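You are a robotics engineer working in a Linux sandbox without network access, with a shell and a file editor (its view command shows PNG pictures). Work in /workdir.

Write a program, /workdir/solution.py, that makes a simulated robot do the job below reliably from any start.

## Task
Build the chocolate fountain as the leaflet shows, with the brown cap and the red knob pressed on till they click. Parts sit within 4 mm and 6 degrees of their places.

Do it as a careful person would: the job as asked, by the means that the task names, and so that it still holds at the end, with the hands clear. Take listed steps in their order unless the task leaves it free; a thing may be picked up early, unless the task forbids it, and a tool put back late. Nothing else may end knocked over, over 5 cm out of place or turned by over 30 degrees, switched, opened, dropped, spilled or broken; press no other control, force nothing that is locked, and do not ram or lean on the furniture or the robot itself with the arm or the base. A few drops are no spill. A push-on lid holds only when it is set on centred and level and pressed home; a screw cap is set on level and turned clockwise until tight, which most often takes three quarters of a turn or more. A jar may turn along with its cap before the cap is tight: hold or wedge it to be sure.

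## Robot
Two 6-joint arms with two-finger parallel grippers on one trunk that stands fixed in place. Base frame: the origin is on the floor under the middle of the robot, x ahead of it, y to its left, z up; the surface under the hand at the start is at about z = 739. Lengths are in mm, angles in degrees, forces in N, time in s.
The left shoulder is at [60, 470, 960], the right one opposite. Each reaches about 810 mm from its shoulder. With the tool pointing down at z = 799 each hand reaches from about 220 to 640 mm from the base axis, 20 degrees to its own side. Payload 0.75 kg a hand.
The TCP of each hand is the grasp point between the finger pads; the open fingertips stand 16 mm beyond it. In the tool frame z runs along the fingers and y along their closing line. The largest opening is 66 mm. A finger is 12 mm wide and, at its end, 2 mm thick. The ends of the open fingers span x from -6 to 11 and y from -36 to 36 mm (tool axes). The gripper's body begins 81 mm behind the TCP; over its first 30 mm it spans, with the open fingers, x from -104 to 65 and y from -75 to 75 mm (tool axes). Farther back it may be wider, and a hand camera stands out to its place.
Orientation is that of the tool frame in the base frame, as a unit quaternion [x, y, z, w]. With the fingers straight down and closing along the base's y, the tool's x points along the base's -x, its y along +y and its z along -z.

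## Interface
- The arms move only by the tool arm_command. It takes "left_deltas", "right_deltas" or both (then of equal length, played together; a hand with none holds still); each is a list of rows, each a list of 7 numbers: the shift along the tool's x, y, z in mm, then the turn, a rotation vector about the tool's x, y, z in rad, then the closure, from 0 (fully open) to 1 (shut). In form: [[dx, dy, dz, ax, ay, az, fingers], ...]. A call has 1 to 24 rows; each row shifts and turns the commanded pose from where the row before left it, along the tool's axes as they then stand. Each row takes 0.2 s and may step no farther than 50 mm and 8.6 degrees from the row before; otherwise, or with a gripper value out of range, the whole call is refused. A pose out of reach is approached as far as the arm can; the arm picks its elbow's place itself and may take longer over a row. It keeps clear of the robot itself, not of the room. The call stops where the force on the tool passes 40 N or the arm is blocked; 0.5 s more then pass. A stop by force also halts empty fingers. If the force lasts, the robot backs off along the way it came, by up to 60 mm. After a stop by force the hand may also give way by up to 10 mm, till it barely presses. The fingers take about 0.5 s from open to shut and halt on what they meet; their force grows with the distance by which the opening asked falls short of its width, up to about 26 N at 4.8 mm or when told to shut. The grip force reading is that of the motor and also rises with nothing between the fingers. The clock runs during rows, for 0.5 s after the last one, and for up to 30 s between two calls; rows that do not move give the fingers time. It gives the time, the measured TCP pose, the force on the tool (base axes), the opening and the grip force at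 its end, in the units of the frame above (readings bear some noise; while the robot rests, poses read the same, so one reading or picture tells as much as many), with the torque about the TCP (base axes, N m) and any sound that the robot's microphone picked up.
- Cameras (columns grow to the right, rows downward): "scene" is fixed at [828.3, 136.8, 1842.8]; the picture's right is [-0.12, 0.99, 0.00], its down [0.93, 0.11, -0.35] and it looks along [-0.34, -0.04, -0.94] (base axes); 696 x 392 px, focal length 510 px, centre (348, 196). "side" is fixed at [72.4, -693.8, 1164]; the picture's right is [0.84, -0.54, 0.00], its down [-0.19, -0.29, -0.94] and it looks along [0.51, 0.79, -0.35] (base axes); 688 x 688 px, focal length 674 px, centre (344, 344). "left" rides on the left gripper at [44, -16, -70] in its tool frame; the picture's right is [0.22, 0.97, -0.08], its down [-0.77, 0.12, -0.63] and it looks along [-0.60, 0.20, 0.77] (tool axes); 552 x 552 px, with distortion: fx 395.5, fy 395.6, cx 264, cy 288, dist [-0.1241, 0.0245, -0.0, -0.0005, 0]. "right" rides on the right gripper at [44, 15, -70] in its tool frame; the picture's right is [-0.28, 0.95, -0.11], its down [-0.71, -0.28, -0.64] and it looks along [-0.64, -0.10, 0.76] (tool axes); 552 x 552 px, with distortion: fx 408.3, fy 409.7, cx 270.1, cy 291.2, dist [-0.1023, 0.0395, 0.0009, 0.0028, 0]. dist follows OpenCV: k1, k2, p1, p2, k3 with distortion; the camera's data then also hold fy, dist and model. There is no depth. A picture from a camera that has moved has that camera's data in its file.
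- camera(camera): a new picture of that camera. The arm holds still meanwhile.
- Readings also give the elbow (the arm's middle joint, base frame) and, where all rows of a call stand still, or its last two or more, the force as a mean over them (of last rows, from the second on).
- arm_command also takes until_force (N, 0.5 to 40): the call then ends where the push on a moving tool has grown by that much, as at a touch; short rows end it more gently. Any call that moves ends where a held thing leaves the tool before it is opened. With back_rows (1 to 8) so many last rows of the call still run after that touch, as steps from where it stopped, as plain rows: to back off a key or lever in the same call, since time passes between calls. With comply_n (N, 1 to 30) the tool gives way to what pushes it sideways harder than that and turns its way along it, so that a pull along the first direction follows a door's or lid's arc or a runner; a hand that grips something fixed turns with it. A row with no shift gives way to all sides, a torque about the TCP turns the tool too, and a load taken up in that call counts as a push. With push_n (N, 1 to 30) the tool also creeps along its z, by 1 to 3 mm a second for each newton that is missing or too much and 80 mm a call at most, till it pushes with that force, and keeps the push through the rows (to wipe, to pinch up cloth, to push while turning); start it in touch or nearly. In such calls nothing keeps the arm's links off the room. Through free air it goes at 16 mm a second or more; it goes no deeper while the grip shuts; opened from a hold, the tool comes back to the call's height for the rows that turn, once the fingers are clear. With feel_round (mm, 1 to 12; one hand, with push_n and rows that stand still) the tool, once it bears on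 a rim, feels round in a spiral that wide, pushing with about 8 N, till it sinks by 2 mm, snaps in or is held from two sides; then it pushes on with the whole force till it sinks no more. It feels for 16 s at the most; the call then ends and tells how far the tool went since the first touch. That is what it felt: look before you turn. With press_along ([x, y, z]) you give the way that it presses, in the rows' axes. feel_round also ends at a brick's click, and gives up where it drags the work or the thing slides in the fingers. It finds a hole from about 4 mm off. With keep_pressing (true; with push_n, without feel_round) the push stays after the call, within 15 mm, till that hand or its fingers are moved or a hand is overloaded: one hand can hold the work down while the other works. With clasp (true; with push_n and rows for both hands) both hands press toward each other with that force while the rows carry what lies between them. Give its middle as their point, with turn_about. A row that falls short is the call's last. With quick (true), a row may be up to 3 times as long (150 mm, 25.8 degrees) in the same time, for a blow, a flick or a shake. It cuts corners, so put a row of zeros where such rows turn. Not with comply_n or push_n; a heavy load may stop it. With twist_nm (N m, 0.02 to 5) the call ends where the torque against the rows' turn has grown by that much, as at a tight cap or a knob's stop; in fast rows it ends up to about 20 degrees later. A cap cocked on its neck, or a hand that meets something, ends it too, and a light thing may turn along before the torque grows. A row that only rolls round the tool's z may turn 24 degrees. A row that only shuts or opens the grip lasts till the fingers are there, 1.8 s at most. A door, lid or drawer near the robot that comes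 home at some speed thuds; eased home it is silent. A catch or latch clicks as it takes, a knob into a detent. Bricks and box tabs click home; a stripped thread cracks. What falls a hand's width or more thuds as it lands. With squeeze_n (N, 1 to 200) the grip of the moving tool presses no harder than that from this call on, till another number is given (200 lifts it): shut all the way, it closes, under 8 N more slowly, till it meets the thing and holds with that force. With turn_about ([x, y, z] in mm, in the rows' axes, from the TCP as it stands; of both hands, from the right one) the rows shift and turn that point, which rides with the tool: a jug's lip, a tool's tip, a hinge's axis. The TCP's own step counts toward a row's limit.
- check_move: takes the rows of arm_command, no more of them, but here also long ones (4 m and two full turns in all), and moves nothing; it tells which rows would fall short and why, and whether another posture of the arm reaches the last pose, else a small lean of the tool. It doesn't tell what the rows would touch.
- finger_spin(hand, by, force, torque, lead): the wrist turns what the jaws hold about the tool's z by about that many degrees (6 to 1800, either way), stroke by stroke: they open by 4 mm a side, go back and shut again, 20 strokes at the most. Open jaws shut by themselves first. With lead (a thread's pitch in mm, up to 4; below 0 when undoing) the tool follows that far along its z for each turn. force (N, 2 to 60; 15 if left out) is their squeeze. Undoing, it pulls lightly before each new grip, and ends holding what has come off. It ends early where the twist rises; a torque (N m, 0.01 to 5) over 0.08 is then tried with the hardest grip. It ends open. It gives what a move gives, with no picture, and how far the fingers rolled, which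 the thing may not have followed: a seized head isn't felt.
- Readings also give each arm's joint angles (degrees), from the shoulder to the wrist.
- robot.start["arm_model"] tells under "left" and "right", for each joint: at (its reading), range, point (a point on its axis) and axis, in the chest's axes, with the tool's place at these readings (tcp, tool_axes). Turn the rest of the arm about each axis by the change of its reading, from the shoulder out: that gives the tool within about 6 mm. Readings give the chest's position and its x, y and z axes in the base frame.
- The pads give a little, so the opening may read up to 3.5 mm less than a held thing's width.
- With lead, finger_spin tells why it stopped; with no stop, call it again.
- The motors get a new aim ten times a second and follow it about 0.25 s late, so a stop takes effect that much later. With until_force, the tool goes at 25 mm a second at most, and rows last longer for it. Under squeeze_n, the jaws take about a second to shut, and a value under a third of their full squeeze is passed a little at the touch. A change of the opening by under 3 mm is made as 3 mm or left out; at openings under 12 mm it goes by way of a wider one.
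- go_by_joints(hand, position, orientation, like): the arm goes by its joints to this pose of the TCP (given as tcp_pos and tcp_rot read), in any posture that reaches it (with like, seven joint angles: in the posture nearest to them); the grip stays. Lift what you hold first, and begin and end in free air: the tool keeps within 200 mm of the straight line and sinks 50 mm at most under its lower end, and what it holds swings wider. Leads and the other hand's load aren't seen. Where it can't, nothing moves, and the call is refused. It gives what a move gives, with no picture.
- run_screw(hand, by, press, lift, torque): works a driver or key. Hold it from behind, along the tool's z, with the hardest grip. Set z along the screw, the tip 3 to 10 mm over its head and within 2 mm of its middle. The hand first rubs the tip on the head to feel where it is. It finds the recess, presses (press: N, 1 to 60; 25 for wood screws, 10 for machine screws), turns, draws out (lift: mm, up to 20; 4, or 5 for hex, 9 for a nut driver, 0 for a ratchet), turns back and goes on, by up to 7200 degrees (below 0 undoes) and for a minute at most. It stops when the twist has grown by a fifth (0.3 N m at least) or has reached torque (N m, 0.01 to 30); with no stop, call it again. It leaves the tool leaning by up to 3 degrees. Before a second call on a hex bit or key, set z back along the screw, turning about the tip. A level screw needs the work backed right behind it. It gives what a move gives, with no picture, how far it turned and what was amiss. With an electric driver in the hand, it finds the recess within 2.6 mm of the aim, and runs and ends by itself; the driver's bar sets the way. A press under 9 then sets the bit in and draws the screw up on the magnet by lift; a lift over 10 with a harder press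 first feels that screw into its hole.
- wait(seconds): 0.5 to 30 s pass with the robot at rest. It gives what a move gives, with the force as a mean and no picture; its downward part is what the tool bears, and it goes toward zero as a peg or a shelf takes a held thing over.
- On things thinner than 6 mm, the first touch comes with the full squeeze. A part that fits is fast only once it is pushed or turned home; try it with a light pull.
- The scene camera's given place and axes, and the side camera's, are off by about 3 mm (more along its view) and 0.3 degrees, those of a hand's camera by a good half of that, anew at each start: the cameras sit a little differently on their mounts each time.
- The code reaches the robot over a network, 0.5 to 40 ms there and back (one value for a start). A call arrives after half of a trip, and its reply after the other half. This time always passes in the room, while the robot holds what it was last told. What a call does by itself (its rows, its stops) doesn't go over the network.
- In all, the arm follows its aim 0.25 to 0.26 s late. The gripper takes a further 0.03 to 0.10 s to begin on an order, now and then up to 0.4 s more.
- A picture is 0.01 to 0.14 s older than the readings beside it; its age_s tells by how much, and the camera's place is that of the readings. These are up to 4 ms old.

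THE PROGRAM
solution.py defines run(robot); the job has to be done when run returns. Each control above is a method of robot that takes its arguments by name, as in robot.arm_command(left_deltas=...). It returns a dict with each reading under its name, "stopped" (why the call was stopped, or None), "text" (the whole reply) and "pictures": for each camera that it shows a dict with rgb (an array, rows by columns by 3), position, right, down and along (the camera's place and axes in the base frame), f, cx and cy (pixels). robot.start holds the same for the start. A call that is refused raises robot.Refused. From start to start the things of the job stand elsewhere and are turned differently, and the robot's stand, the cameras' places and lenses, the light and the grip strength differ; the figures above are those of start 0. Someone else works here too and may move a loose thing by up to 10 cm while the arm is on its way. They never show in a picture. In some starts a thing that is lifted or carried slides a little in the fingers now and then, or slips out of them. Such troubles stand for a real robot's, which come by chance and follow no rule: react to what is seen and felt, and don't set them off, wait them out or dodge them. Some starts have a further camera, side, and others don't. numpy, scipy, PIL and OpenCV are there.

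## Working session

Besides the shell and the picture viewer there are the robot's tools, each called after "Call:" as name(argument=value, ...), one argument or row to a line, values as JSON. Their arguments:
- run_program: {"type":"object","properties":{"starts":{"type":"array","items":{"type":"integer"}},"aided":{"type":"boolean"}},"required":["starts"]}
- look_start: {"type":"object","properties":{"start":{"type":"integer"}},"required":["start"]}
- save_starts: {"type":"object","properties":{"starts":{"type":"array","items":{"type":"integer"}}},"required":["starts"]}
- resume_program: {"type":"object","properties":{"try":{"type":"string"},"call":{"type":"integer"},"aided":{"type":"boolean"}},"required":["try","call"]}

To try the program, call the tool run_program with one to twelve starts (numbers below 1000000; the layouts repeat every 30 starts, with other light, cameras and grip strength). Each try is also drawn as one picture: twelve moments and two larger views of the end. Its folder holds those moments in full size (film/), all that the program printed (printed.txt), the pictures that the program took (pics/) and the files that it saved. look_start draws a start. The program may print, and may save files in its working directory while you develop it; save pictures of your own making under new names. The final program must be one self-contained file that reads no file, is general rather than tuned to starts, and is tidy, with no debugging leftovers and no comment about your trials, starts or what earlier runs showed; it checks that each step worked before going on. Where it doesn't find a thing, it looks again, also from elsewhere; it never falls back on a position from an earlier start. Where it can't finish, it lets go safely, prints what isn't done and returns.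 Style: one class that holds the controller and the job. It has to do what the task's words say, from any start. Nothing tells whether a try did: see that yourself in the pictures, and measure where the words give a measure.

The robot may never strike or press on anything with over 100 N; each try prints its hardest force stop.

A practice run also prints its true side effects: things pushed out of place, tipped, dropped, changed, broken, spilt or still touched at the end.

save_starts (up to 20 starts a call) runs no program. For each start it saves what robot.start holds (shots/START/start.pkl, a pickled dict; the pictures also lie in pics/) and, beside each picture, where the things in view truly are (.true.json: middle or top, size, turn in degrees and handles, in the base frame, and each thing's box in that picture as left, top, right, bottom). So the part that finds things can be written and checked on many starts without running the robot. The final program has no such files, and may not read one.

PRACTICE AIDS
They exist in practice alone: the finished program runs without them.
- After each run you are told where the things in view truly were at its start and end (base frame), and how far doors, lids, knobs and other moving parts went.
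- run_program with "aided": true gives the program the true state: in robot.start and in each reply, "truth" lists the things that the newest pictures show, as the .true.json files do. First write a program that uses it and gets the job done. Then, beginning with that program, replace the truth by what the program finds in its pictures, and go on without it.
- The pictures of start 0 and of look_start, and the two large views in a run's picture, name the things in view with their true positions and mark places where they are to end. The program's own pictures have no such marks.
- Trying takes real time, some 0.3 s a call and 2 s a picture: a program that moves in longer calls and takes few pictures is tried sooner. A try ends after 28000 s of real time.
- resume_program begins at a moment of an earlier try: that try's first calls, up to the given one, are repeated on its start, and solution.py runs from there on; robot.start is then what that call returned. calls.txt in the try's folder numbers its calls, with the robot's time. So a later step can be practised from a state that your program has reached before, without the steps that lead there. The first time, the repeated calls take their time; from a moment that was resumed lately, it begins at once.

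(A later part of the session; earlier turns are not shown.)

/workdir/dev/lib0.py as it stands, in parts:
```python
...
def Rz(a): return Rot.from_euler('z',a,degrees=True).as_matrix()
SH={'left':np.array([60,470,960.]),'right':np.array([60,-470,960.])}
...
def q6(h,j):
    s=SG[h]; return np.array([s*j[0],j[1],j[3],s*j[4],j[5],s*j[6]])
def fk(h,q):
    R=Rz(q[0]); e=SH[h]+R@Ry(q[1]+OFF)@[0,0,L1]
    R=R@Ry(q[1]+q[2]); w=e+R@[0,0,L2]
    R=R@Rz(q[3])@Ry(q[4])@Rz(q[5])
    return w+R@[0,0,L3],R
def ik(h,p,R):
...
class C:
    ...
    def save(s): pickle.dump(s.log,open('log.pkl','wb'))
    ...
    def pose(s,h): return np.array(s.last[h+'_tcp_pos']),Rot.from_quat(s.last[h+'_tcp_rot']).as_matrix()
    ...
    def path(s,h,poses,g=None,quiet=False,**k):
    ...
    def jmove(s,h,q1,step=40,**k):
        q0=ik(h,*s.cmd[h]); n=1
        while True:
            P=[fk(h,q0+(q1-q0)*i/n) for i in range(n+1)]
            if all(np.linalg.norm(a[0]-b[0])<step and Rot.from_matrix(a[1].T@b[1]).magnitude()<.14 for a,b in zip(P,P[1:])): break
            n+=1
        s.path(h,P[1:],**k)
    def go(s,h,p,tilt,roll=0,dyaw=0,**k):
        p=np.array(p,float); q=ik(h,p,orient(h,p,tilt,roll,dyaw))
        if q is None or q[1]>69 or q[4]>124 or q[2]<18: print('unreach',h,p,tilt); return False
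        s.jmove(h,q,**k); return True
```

View /workdir/tmp/a.png

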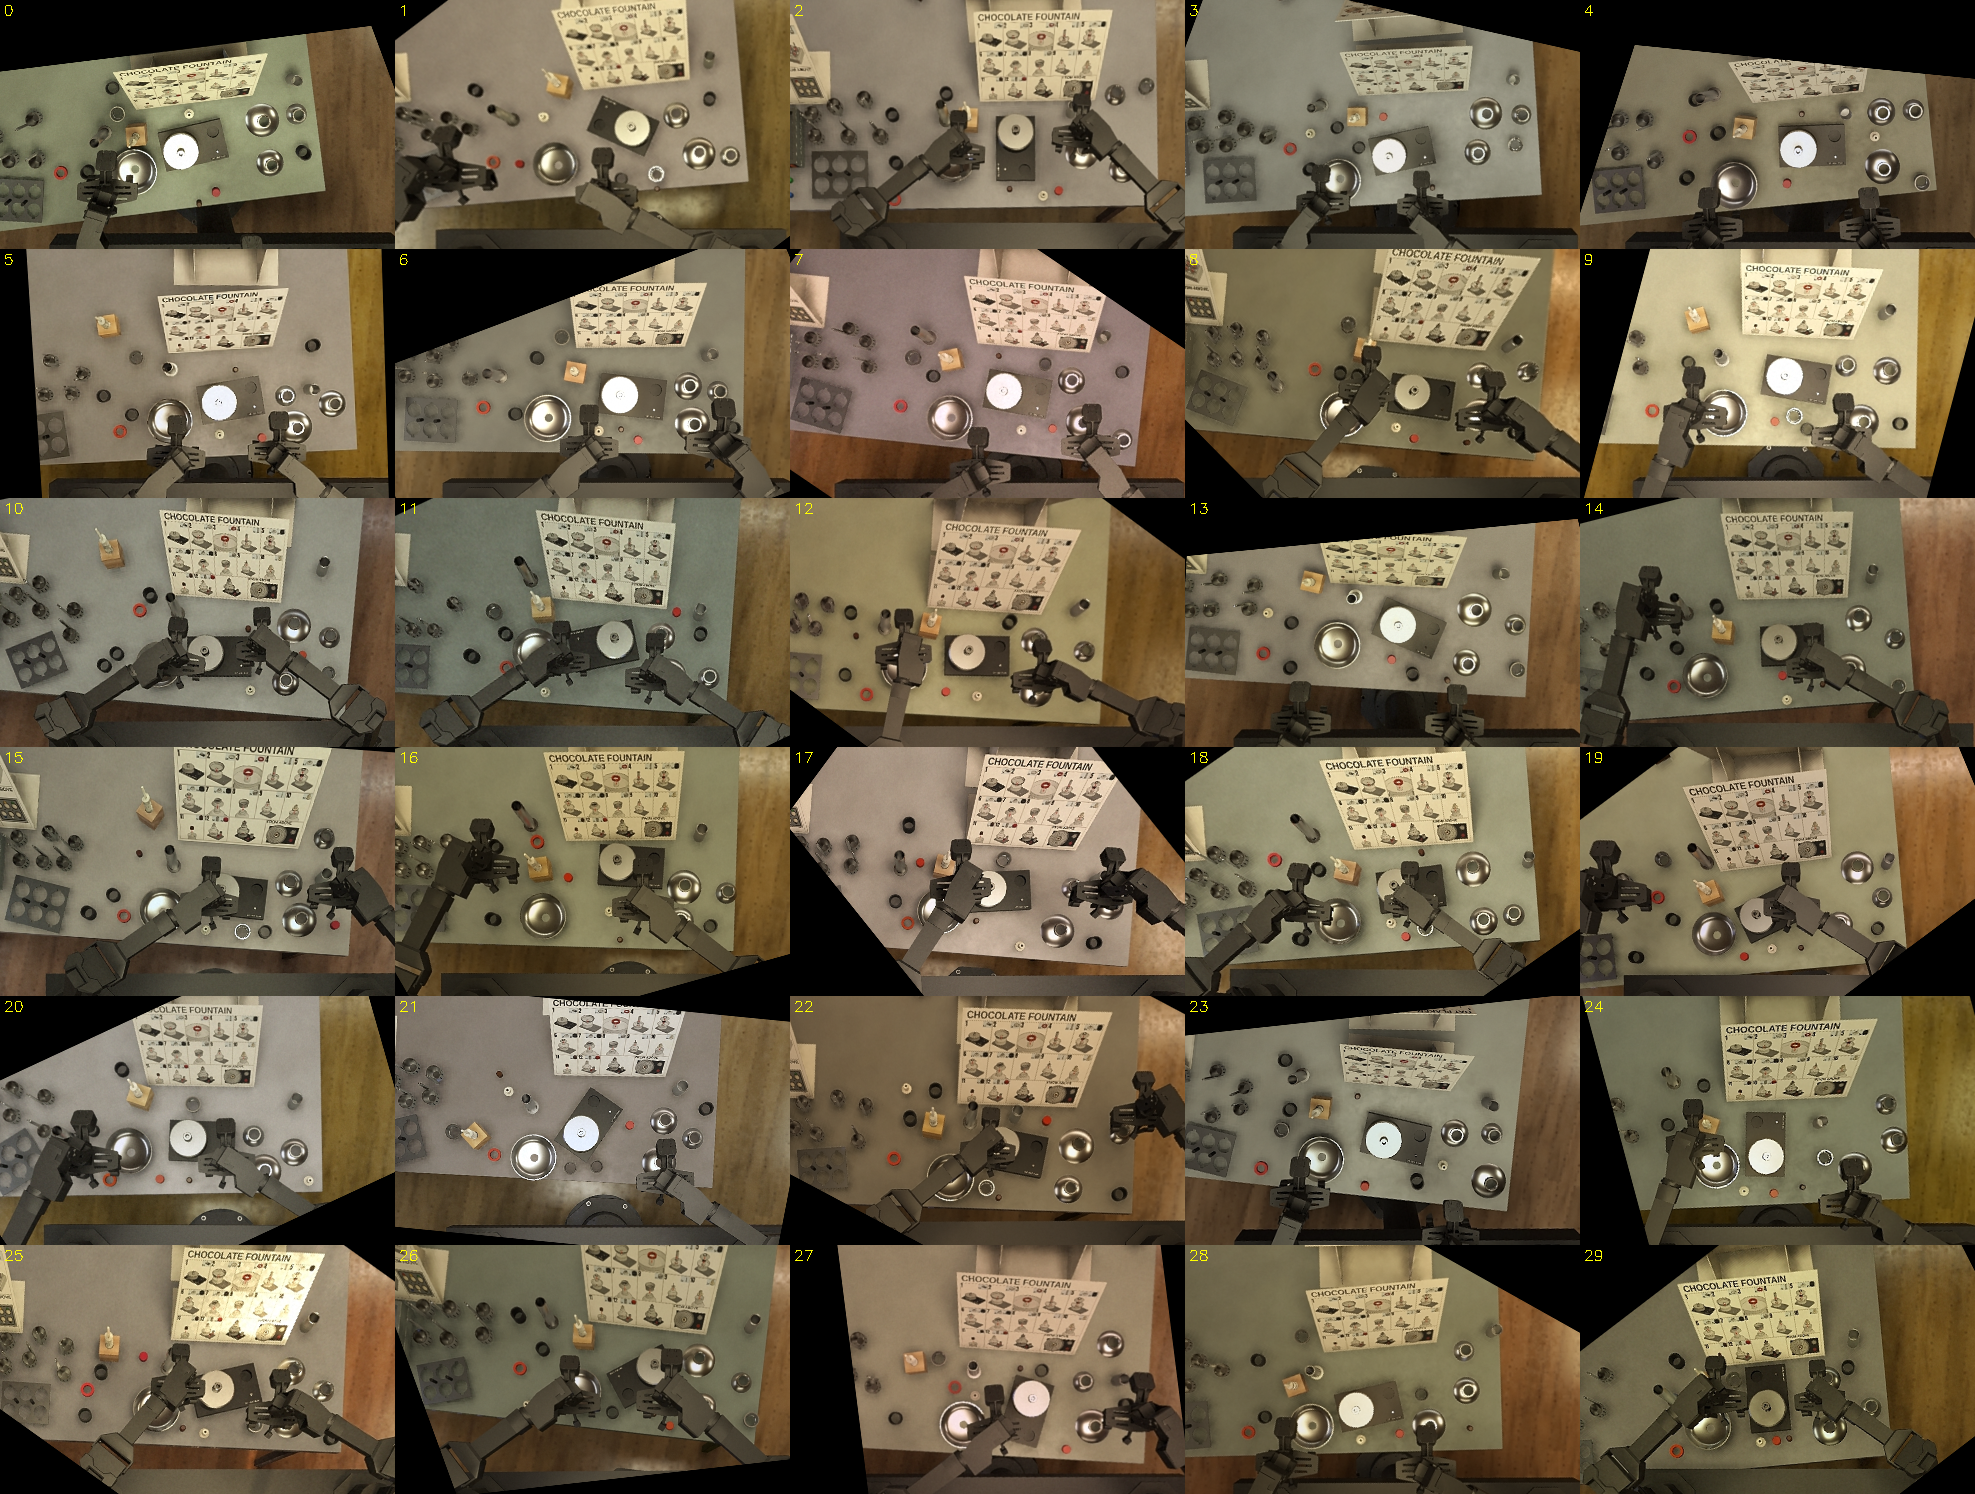

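```bash
cd /workdir && cat > solution.py <<'EOF'
import sys; sys.path.insert(0,'/workdir/dev')
from lib0 import *
def run(robot):
    c=C(robot); h='right'; out=open('out.txt','w')
    for k in SH:
        m=robot.start['arm_model'][k]; c.cmd[k]=fk(k,q6(k,m['at']))
    def show(tag):
        p,R=c.cmd[h]; q=c.q(h); A=Rz(q[0]); 
        print(tag,(A.T@(p-p0)).round(1),(A.T@(c.pose(h)[0]-p0)).round(1),q,(A.T@c.last[h+'_force']).round(1),(A.T@c.last[h+'_wrist_torque']).round(2),c.last['stopped'] or '',[l for l in c.last['text'].split('\n') if not l.startswith(('left_','right_','chest','right joints'))],file=out,flush=True)
    try:
        c.go('left',[300,400,1020],0,quiet=True)
        c.go(h,[480,0,980],35,quiet=True); p0,R=c.cmd[h]; A=Rz(c.q(h)[0]); show('arr')
        def rel(d,n=1,**k): p,R=c.cmd[h]; c.path(h,[(p+A@d*(i+1)/n,R) for i in range(n)],quiet=True,**k); show('rel')
        rel([0,5,-20])
        for i in range(6): rel([0,0,-1])
        for i in range(6): rel([0,.5,0])
        for i in range(6): rel([.5,0,0])
        for i in range(4): rel([0,0,-3],4)
        for i in range(4): rel([-1,0,0])
        for q in ([30,10,120,60,30,0],[30,10,120,60,-25,0],[30,10,120,-40,25,60],[30,10,120,10,-25,0],[30,10,120,130,45,-100],[30,10,120,0,45,0]):
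            c.jmove(h,np.array(q,float),quiet=True) if 0 else None
            q1=np.array(q,float); qa=ik(h,*c.cmd[h]) if abs(c.q(h)[3])<90 else qb; qb=q1; n=int(abs(q1-qa).sum()/7)+5
            c.path(h,[fk(h,qa+(q1-qa)*i/n) for i in range(1,n+1)],quiet=True); show(str(q))
        c.go(h,[700,-480,900],30,g=1,quiet=True); c.go(h,[700,-480,790],30,quiet=True)
        c.go(h,[570,-150,900],30,g=1,quiet=True); c.go(h,[570,-150,770],30,quiet=True); p0,R=c.cmd[h]; A=Rz(c.q(h)[0]); show('table')
        for i in range(8): rel([0,0,-15],2)
        rel([0,0,120],6); rel([0,0,-35],3)
        for f in (10,25):
            c.last=robot.arm_command(right_deltas=[[0]*6+[1]]*10,push_n=f,press_along=[float(x) for x in R.T@[0,0,-1]]); show('push')
        rel([0,0,0]); rel([0,0,40],2); rel([0,0,60],3); rel([0,0,60],3)
    finally: c.save()
EOF
```

```text
(no output)
```

Call:
run_program(
  starts=[3],
)

```text
start 3: the program ran to its end; ended at 95 s after 60 calls; force stops 2, the hardest at 49 N; side effects: none; picture: runs/007_start3/film.png
truly, at the start (base frame, mm): fountain base middle [450.0, 20.0, 775.0], turned -78.0 degrees; fountain basin middle [342.0, 251.0, 748.0], turned 1.0 degrees; shaft seal middle [452.0, 440.0, 737.0], turned 172.0 degrees; tower tube middle [617.0, 322.0, 795.0], turned 1.0 degrees; long spacer middle [380.0, 362.0, 748.0], turned 56.0 degrees; large tier middle [590.0, -291.0, 746.0], turned -143.0 degrees; short spacer middle [534.0, 263.0, 744.0], turned -106.0 degrees; medium tier middle [444.0, -261.0, 746.0], turned 15.0 degrees; short spacer middle [460.0, 182.0, 744.0], turned -73.0 degrees; small tier middle [586.0, -424.0, 746.0], turned -168.0 degrees; tower crown middle [477.0, -399.0, 744.0], turned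 -168.0 degrees; white auger middle [580.0, 182.0, 819.0], turned -29.0 degrees; auger guide middle [512.0, 363.0, 746.0], turned -19.0 degrees; skewer cup middle [717.0, -384.0, 765.0], turned -83.0 degrees; auger cap middle [313.0, -93.0, 742.0], turned 44.0 degrees; switch knob middle [576.0, 92.0, 740.0], turned -93.0 degrees
truly, at the end (base frame, mm): fountain base middle [450.0, 20.0, 775.0], turned -78.0 degrees; fountain basin middle [342.0, 251.0, 748.0], turned 1.0 degrees; shaft seal middle [452.0, 440.0, 737.0], turned 172.0 degrees; tower tube middle [617.0, 322.0, 795.0], turned 1.0 degrees; long spacer middle [380.0, 362.0, 748.0], turned 56.0 degrees; large tier middle [590.0, -291.0, 746.0], turned -143.0 degrees; short spacer middle [534.0, 263.0, 744.0], turned -106.0 degrees; medium tier middle [444.0, -261.0, 746.0], turned 15.0 degrees; short spacer middle [460.0, 182.0, 744.0], turned -73.0 degrees; small tier middle [586.0, -424.0, 746.0], turned -168.0 degrees; tower crown middle [477.0, -399.0, 744.0], turned -168.0 degrees; white auger middle [580.0, 182.0, 819.0], turned -29.0 degrees; auger guide middle [512.0, 363.0, 746.0], turned -19.0 degrees; skewer cup middle [717.0, -384.0, 765.0], turned -83.0 degrees; auger cap middle [313.0, -93.0, 742.0], turned 44.0 degrees; switch knob middle [576.0, 92.0, 740.0], turned -93.0 degrees
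```

```bash
cd /workdir && R=$(ls -d runs/* | tail -1); tr -s ' ' < $R/out.txt
```

```text
arr [0. 0. 0.] [-2.7 2.1 0.1] [48.4 33.6 62.5 -0.1 49.3 0.6] [-7.8 0. -1.7] [ 0. 0.03 -0.05] ['t: 4.1']
rel [ 0. 5. -20.] [ 0.5 1.7 -12.1] [48.4 34.2 64.1 -0.4 46.2 0.5] [ 1.6 -0.4 2.1] [-0.02 0.06 0.07] ['t: 4.8']
rel [ 0. 5. -21.] [ 0.6 2. -13.2] [48.5 34.3 64.2 -0.4 46. 0.6] [ 1. -0.5 1.9] [0.03 0.08 0.07] ['t: 5.5']
rel [ 0. 5. -22.] [ 0.8 2.3 -14.7] [48.5 34.4 64.3 -0.5 45.8 0.6] [ 1.5 -1.1 2.5] [0.02 0.1 0.06] ['t: 6.3']
rel [ 0. 5. -23.] [ -0. 2.3 -16.8] [48.5 34.4 64.7 -0.5 45.6 0.6] [ 1.3 -0.2 1.6] [0.02 0.07 0.03] ['t: 7.0']
rel [ 0. 5. -24.] [ 0.2 2.5 -17.1] [48.6 34.4 64.8 -0.5 45.4 0.7] [ 1.3 -0.7 2.6] [0.01 0.06 0.06] ['t: 7.7']
rel [ 0. 5. -25.] [ 0.4 2.3 -18.5] [48.6 34.6 64.8 -0.5 45.3 0.6] [ 0.7 -0.5 1.6] [-0.03 0.07 0.03] ['t: 8.4']
rel [ 0. 5. -26.] [ 0.4 2.4 -20.1] [48.6 34.6 65.1 -0.5 45. 0.6] [ 1. -0.4 2.7] [-0. 0.11 0.01] ['t: 9.1']
rel [ 0. 5.5 -26. ] [ 0.4 2.6 -20.3] [48.6 34.6 65.1 -0.6 44.9 0.7] [ 0.6 -0.8 1.6] [0. 0.03 0.04] ['t: 9.8']
rel [ 0. 6. -26.] [ 0.4 2.6 -20.3] [48.6 34.6 65.1 -0.6 44.9 0.7] [-0.1 -0.5 1.4] [0. 0.01 0.03] ['t: 10.5']
rel [ 0. 6.5 -26. ] [ 0.5 2.8 -20.3] [48.6 34.6 65.1 -0.6 44.9 0.7] [ 0.3 -0.3 2.2] [-0. 0.05 0.09] ['t: 11.3']
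rel [ 0. 7. -26.] [ 0.4 4.4 -21.5] [48.8 34.7 65.1 -0.7 44.9 1. ] [-1.5 -0.7 1.6] [-0. -0.03 0.05] ['t: 12.0']
rel [ 0.1 7.5 -26. ] [ 0.4 4.6 -21.5] [48.8 34.7 65.1 -0.7 44.9 1. ] [-1.4 -0.3 1. ] [ 0.03 -0.01 0.05] ['t: 12.7']
rel [ 0.1 8. -26. ] [ 0.4 4.6 -21.5] [48.8 34.7 65.1 -0.7 44.9 1. ] [-1.3 -0.8 1.8] [ 0.01 -0. 0.03] ['t: 13.4']
rel [ 0.6 8. -26. ] [ 0.4 4.6 -21.5] [48.8 34.7 65.1 -0.7 44.9 1. ] [-1.3 -1.1 1.6] [-0.04 -0.02 0.04] ['t: 14.1']
rel [ 1.1 8. -26. ] [ 0. 4.7 -23. ] [48.8 34.8 65.1 -0.7 45.1 1. ] [-5.4 -0.2 -0.3] [ 0.02 -0.06 0.04] ['t: 14.8']
rel [ 1.6 8. -26. ] [ -0.3 4.6 -24.2] [48.8 34.9 65.1 -0.8 45.1 1. ] [-5.6 -0.4 0.1] [-0.02 -0.03 0.05] ['t: 15.5']
rel [ 2.1 8. -26. ] [ -0.3 4.6 -24.2] [48.8 34.9 65.1 -0.8 45.1 1. ] [-6.1 -0.7 0.1] [-0.02 -0.03 0.08] ['t: 16.3']
rel [ 2.6 8. -26. ] [ 0. 5.5 -26.1] [48.9 35.1 65. -0.8 45.2 1.1] [-8.6 -0.5 -1.1] [ 0. -0.09 0.05] ['t: 17.0']
rel [ 3.1 8. -26. ] [ 0.6 5.4 -25.6] [48.9 35.2 64.7 -0.8 45.4 1.1] [-8.4 -1.6 -1.3] [ 0.02 -0.04 0.04] ['t: 17.7']
rel [ 3.1 8. -29. ] [ 1.3 5.5 -27.5] [48.9 35.5 64.6 -0.8 45.2 1.1] [-3.2 -0.8 -0.8] [-0.01 0.1 0.01] ['t: 19.0']
rel [ 3.1 8. -32. ] [ 2.8 5.4 -27.4] [48.9 35.6 64.6 -0.8 44.7 1.1] [-1. -0.6 0.9] [-0.01 0.09 0.07] ['t: 20.3']
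rel [ 3.1 8. -35. ] [ 4.1 5.7 -27.7] [48.9 35.7 64.7 -0.8 44.3 1.1] [ 0.5 -1. 1.6] [-0. 0.09 0.06] ['t: 21.6']
rel [ 3.1 8. -38. ] [ 3.9 5.5 -30.5] [48.9 35.8 64.9 -0.8 43.9 1.1] [ 0.5 -0.6 2.1] [0.01 0.11 0.06] ['t: 22.9']
rel [ 2.1 8. -38. ] [ 3. 5.5 -33.1] [48.9 35.8 65.4 -0.8 43.7 1.1] [ 3. -1. 1.9] [-0.04 0.08 0.04] ['t: 23.6']
rel [ 1.1 8. -38. ] [ 1.9 5.5 -35.6] [48.9 35.8 65.7 -0.8 43.5 1.1] [ 4.3 -0. 1.3] [-0.04 0.1 0.04] ['t: 24.4']
rel [ 0.1 8. -38. ] [ 0.9 5.6 -38.6] [48.9 35.8 66.2 -0.8 43.3 1.1] [ 5.2 -0.2 1.1] [0.02 0.06 0.04] ['t: 25.1']
rel [ -0.9 8. -38. ] [ -0.2 5.4 -40.9] [48.9 35.9 66.6 -0.8 43.1 1.1] [ 5.9 -0.1 0.8] [-0.02 0.11 0.05] ['t: 25.8']
[30, 10, 120, 60, 30, 0] [-158.3 -109.7 -77.2] [-157.7 -106.3 -78.4] [ 30.3 10.5 119.7 60.6 30.4 -0.8] [ 6. 0.5 -1.8] [0.01 0.03 0.04] ['t: 32.7']
[30, 10, 120, 60, -25, 0] [ -92.8 -270. -11.8] [ -92.2 -267.2 -16. ] [ 30.1 10.4 119.9 59.8 -24.3 1. ] [ 1.7 1.5 -2.4] [-0.03 -0.04 -0.08] ['t: 35.9']
[30, 10, 120, -40, 25, 60] [-161.1 -251.3 -93.6] [-159.5 -248.4 -96. ] [ 30. 10.4 120. -39.5 24.1 60.5] [ 4.1 -0.5 -1.7] [ 0.01 -0.04 0.06] ['t: 43.8']
[30, 10, 120, 10, -25, 0] [ -66. -211.7 19.6] [ -65.7 -212.2 16.1] [ 30. 10.4 120. 10.4 -25.1 0.9] [ 4.1 0.1 -1.8] [0.02 0.07 0.02] ['t: 50.2']
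[30, 10, 120, 130, 45, -100] [-92.2 -88.2 51. ] [ -78.7 -110.5 43.7] [ 30.4 10.4 119.9 139.4 39.4 -115.1] [ 4.6 0.1 -1.4] [-0.01 0.1 -0.09] ['t: 59.8']
[30, 10, 120, 0, 45, 0] [-242.1 -195.3 -126.7] [-231.6 -224.1 -124.4] [ 30.4 10.2 120. -13.4 42.6 15.8] [ 3.1 -0.1 -2.1] [-0.01 -0.03 0.03] ['t: 68.3']
table [0. 0. 0.] [ 19.8 -67.5 26.6] [ 28.6 46.5 76.4 -21.5 24.7 17.8] [1.1 0.6 2. ] [ 0.04 0.1 -0.03] ['t: 75.9']
rel [ 0. 0. -15.] [ 18.5 -69.1 8.1] [ 28.4 48.5 76.4 -22.3 23.2 18.4] [-2.7 -0. 2.7] [-0.01 0.09 0.01] ['t: 76.8']
rel [ 0. 0. -30.] [ 17. -71.1 -8.5] [ 28.2 50.3 76.3 -23.4 21.9 19.3] [-7. 0.1 3.2] [-0.02 0.09 0.01] ['t: 77.8']
rel [ 0. 0. -45.] [ 19.9 -72. -17.8] [ 28. 51.8 75.5 -24.3 20.9 20.2] [-10.5 -0.4 9. ] [-0.01 0.23 0.01] ['t: 78.7']
rel [ 0. 0. -60.] [ 25. -72.7 -18.5] [ 28. 52.6 74.4 -25.3 20.4 21.1] [-21.8 1.5 22.6] [-0.07 0.49 -0.07] ['t: 79.6']
rel [ 0. 0. -75.] [ 30.6 -73.8 -18.4] [ 28. 53.4 73.1 -26.4 20.5 21.4] [-21.3 0.7 20.8] [0.03 0.32 0.01] stopped in row 2 (right hand): the force on the tool passed its limit at 49 N (the readings are from after the stop); the commanded pose is now the measured one ['t: 80.6', 'stops so far: 1, the hardest at 49 N', 'stopped in row 2 (right hand): the force on the tool passed its limit at 49 N (the readings are from after the stop); the commanded pose is now the measured one']
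rel [ 0. 0. -90.] [ 31.5 -73.7 -17.9] [ 28. 53.3 73.4 -27.5 19.6 23.1] [-14.6 1.1 15.2] [-0.04 0.36 -0.07] ['t: 81.5', 'stops so far: 1, the hardest at 49 N']
rel [ 0. 0. -105.] [ 36.3 -73.2 -17.3] [ 28.2 53.9 72.4 -29. 19.4 24.2] [2.5 0.4 0.3] [-0.01 0.02 0.02] stopped in row 2 (right hand): the force on the tool passed its limit at 42 N (the readings are from after the stop); the commanded pose is now the measured one ['t: 82.6', 'stops so far: 2, the hardest at 49 N', 'stopped in row 2 (right hand): the force on the tool passed its limit at 42 N (the readings are from after the stop); the commanded pose is now the measured one']
rel [ 0. 0. -120.] [ 38.9 -73.2 -17.8] [ 28.2 54.3 72. -29.9 18.9 25.1] [-16. 0.8 14.4] [-0.06 0.31 -0.07] ['t: 83.6', 'stops so far: 2, the hardest at 49 N']
rel [0. 0. 0.] [ 21.6 -59.9 76.4] [ 29.8 41.4 76.3 -21.8 28.4 17.9] [ 7.7 -0. -1.7] [ 0. -0.04 -0.02] ['t: 85.3', 'stops so far: 2, the hardest at 49 N']
rel [ 0. 0. -35.] [ 24.9 -59. 54.9] [ 29.7 43.9 76.4 -23.6 25.3 19.2] [-4.2 -0.1 1.3] [-0.04 0.09 -0.01] ['t: 86.5', 'stops so far: 2, the hardest at 49 N']
push [ 0. 0. -35.] [ 28.9 -65.8 12.2] [ 28.9 49.3 75.1 -26.4 21.5 21.8] [-6.3 0.3 2.8] [-0.02 0.05 0. ] ['t: 89.0', 'stops so far: 2, the hardest at 49 N']
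push [ 0. 0. -35.] [ 43.7 -69.8 -18.3] [ 28.4 55.1 70.8 -29.7 18.6 24.7] [-22.9 2.5 23.4] [ 0. 0.47 -0.08] ['t: 91.5', 'stops so far: 2, the hardest at 49 N']
rel [ 0. 0. -35.] [ 43.7 -69.8 -18.4] [ 28.4 55.1 70.8 -29.7 18.6 24.7] [-23.6 2.1 24.3] [-0.01 0.45 -0.07] ['t: 92.2', 'stops so far: 2, the hardest at 49 N']
rel [0. 0. 5.] [ 31.6 -70.9 -13.6] [ 28.4 52.8 73.4 -27.6 20.2 23.3] [ 6.6 0.2 -3.5] [ 0.06 -0.03 -0.02] ['t: 93.1', 'stops so far: 2, the hardest at 49 N']
rel [ 0. 0. 65.] [ 24.7 -64.5 46.1] [ 29.2 44.9 76.2 -23.7 25.1 19.7] [ 6.2 0.6 -3.8] [ 0.01 -0.07 0.02] ['t: 94.2', 'stops so far: 2, the hardest at 49 N']
rel [ 0. 0. 125.] [ 16.6 -54.4 102. ] [ 30.4 38.4 76.3 -20.3 31.8 16.5] [ 3.6 -0. -2.8] [ 0.05 -0.07 -0.01] ['t: 95.3', 'stops so far: 2, the hardest at 49 N']
```

```bash
cd /workdir && ls && ls dev runs && wc -l dev/*.py solution.py && cat dev/lib0.py
```

```text
dev
pics
runs
shots
solution.py
start0
tmp
dev:
__pycache__
boxfit.py
geo.py
geo2.py
grip1.py
kin1.py
lib0.py
reach.py
sheet.py
vis0.py

runs:
003_start2
004_start0
005_start3
006_start3
007_start3
   32 dev/boxfit.py
  128 dev/geo.py
   12 dev/geo2.py
   26 dev/grip1.py
   43 dev/kin1.py
   74 dev/lib0.py
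   24 dev/reach.py
   13 dev/sheet.py
   80 dev/vis0.py
   31 solution.py
  463 total
import numpy as np, pickle, time, sys, os
from scipy.spatial.transform import Rotation as Rot
np.set_printoptions(suppress=True,precision=2,linewidth=200)
def Rx(a): return Rot.from_euler('x',a,degrees=True).as_matrix()
def Ry(a): return Rot.from_euler('y',a,degrees=True).as_matrix()
def Rz(a): return Rot.from_euler('z',a,degrees=True).as_matrix()
SH={'left':np.array([60,470,960.]),'right':np.array([60,-470,960.])}
SG={'left':-1,'right':1}
L1,L2,L3,OFF=305.85,300.,199.75,11.23
def q6(h,j):
    s=SG[h]; return np.array([s*j[0],j[1],j[3],s*j[4],j[5],s*j[6]])
def fk(h,q):
    R=Rz(q[0]); e=SH[h]+R@Ry(q[1]+OFF)@[0,0,L1]
    R=R@Ry(q[1]+q[2]); w=e+R@[0,0,L2]
    R=R@Rz(q[3])@Ry(q[4])@Rz(q[5])
    return w+R@[0,0,L3],R
def ik(h,p,R):
    w=p-R[:,2]*L3-SH[h]; az=np.degrees(np.arctan2(w[1],w[0])); r=np.hypot(w[0],w[1]); d=np.linalg.norm(w)
    if d>L1+L2-.5: return None
    a=np.degrees(np.arctan2(r,w[2])-np.arccos((L1*L1+d*d-L2*L2)/(2*L1*d)))
    b=np.degrees(np.arccos((d*d-L1*L1-L2*L2)/(2*L1*L2)))
    M=(Rz(az)@Ry(a+b)).T@R
    e=Rot.from_matrix(M).as_euler('ZYZ',degrees=True)
    if abs(e[0])>90: e=np.array([e[0]-180*np.sign(e[0]),-e[1],(e[2]+360)%360-180])
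    return np.array([az,a-OFF,b+OFF,*e])
def orient(h,p,tilt,roll=0,dyaw=0):
    az=np.degrees(np.arctan2(p[1]-SH[h][1],p[0]-SH[h][0]))
    return Rz(az+dyaw)@Ry(180-tilt)@Rz(roll)
class C:
    def __init__(s,robot):
        s.r=robot; s.last=robot.start
        s.cmd={h:s.pose(h) for h in ('left','right')}
        s.g={'left':0,'right':0}; s.log=[]; s.truth=robot.start.get('truth')
        s.rec('start',{},robot.start)
    def rec(s,name,args,r):
        d={k:v for k,v in r.items() if k!='pictures'}
        d['pictures']={c:{k:v for k,v in p.items() if k!='rgb'} for c,p in r['pictures'].items()}
        s.log.append(dict(name=name,args=args,reply=d,cmd=dict(s.cmd),last={k:v for k,v in s.last.items() if k not in('pictures','truth','text')}))
        if r.get('truth'): s.truth=r['truth']
    def save(s): pickle.dump(s.log,open('log.pkl','wb'))
    def cam(s,c):
        r=s.r.camera(camera=c); s.rec('camera',c,r); return r['pictures'][c]
    def thing(s,n,k=0): return [t for t in s.truth if t['name']==n][k]
    def pose(s,h): return np.array(s.last[h+'_tcp_pos']),Rot.from_quat(s.last[h+'_tcp_rot']).as_matrix()
    def q(s,h): return q6(h,s.last[h+'_joint angles'])
    def path(s,h,poses,g=None,quiet=False,**k):
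        if g is not None: s.g[h]=g
        p0,R0=s.cmd[h]; rows=[]
        for p,R in poses:
            rows.append([float(x) for x in (*(R0.T@(p-p0)),*Rot.from_matrix(R0.T@R).as_rotvec(),s.g[h])]); p0,R0=p,R
        s.cmd[h]=(p,R)
        for i in range(0,len(rows),24):
            a={h+'_deltas':rows[i:i+24],**k}
            s.last=s.r.arm_command(**a); s.rec('arm',a,s.last)
            if s.last['stopped']: break
        q,Q=s.pose(h); qc=ik(h,p,R)
        extra={k:v for k,v in s.last.items() if not k.startswith(('left_','right_','chest')) and k not in('t','text','pictures','truth','stopped') and 'joints allow' not in k}
        if not quiet: print(h[0],p,'err',(q-p).round(1),'dq',s.q(h)-qc,s.last['stopped'],s.last[h+'_force'],s.last[h+'_finger_gap'],s.last['t'],extra)
    def line(s,h,p,R,step=40,**k):
        p0,R0=s.cmd[h]; p=np.array(p,float)
        rv=Rot.from_matrix(R0.T@R).as_rotvec()
        n=int(max(1,np.ceil(np.linalg.norm(p-p0)/step),np.ceil(np.degrees(np.linalg.norm(rv))/8)))
        s.path(h,[(p0+(p-p0)*i/n,R0@Rot.from_rotvec(rv*i/n).as_matrix()) for i in range(1,n+1)],**k)
    def jmove(s,h,q1,step=40,**k):
        q0=ik(h,*s.cmd[h]); n=1
        while True:
            P=[fk(h,q0+(q1-q0)*i/n) for i in range(n+1)]
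            if all(np.linalg.norm(a[0]-b[0])<step and Rot.from_matrix(a[1].T@b[1]).magnitude()<.14 for a,b in zip(P,P[1:])): break
            n+=1
        s.path(h,P[1:],**k)
    def go(s,h,p,tilt,roll=0,dyaw=0,**k):
        p=np.array(p,float); q=ik(h,p,orient(h,p,tilt,roll,dyaw))
        if q is None or q[1]>69 or q[4]>124 or q[2]<18: print('unreach',h,p,tilt); return False
        s.jmove(h,q,**k); return True
```

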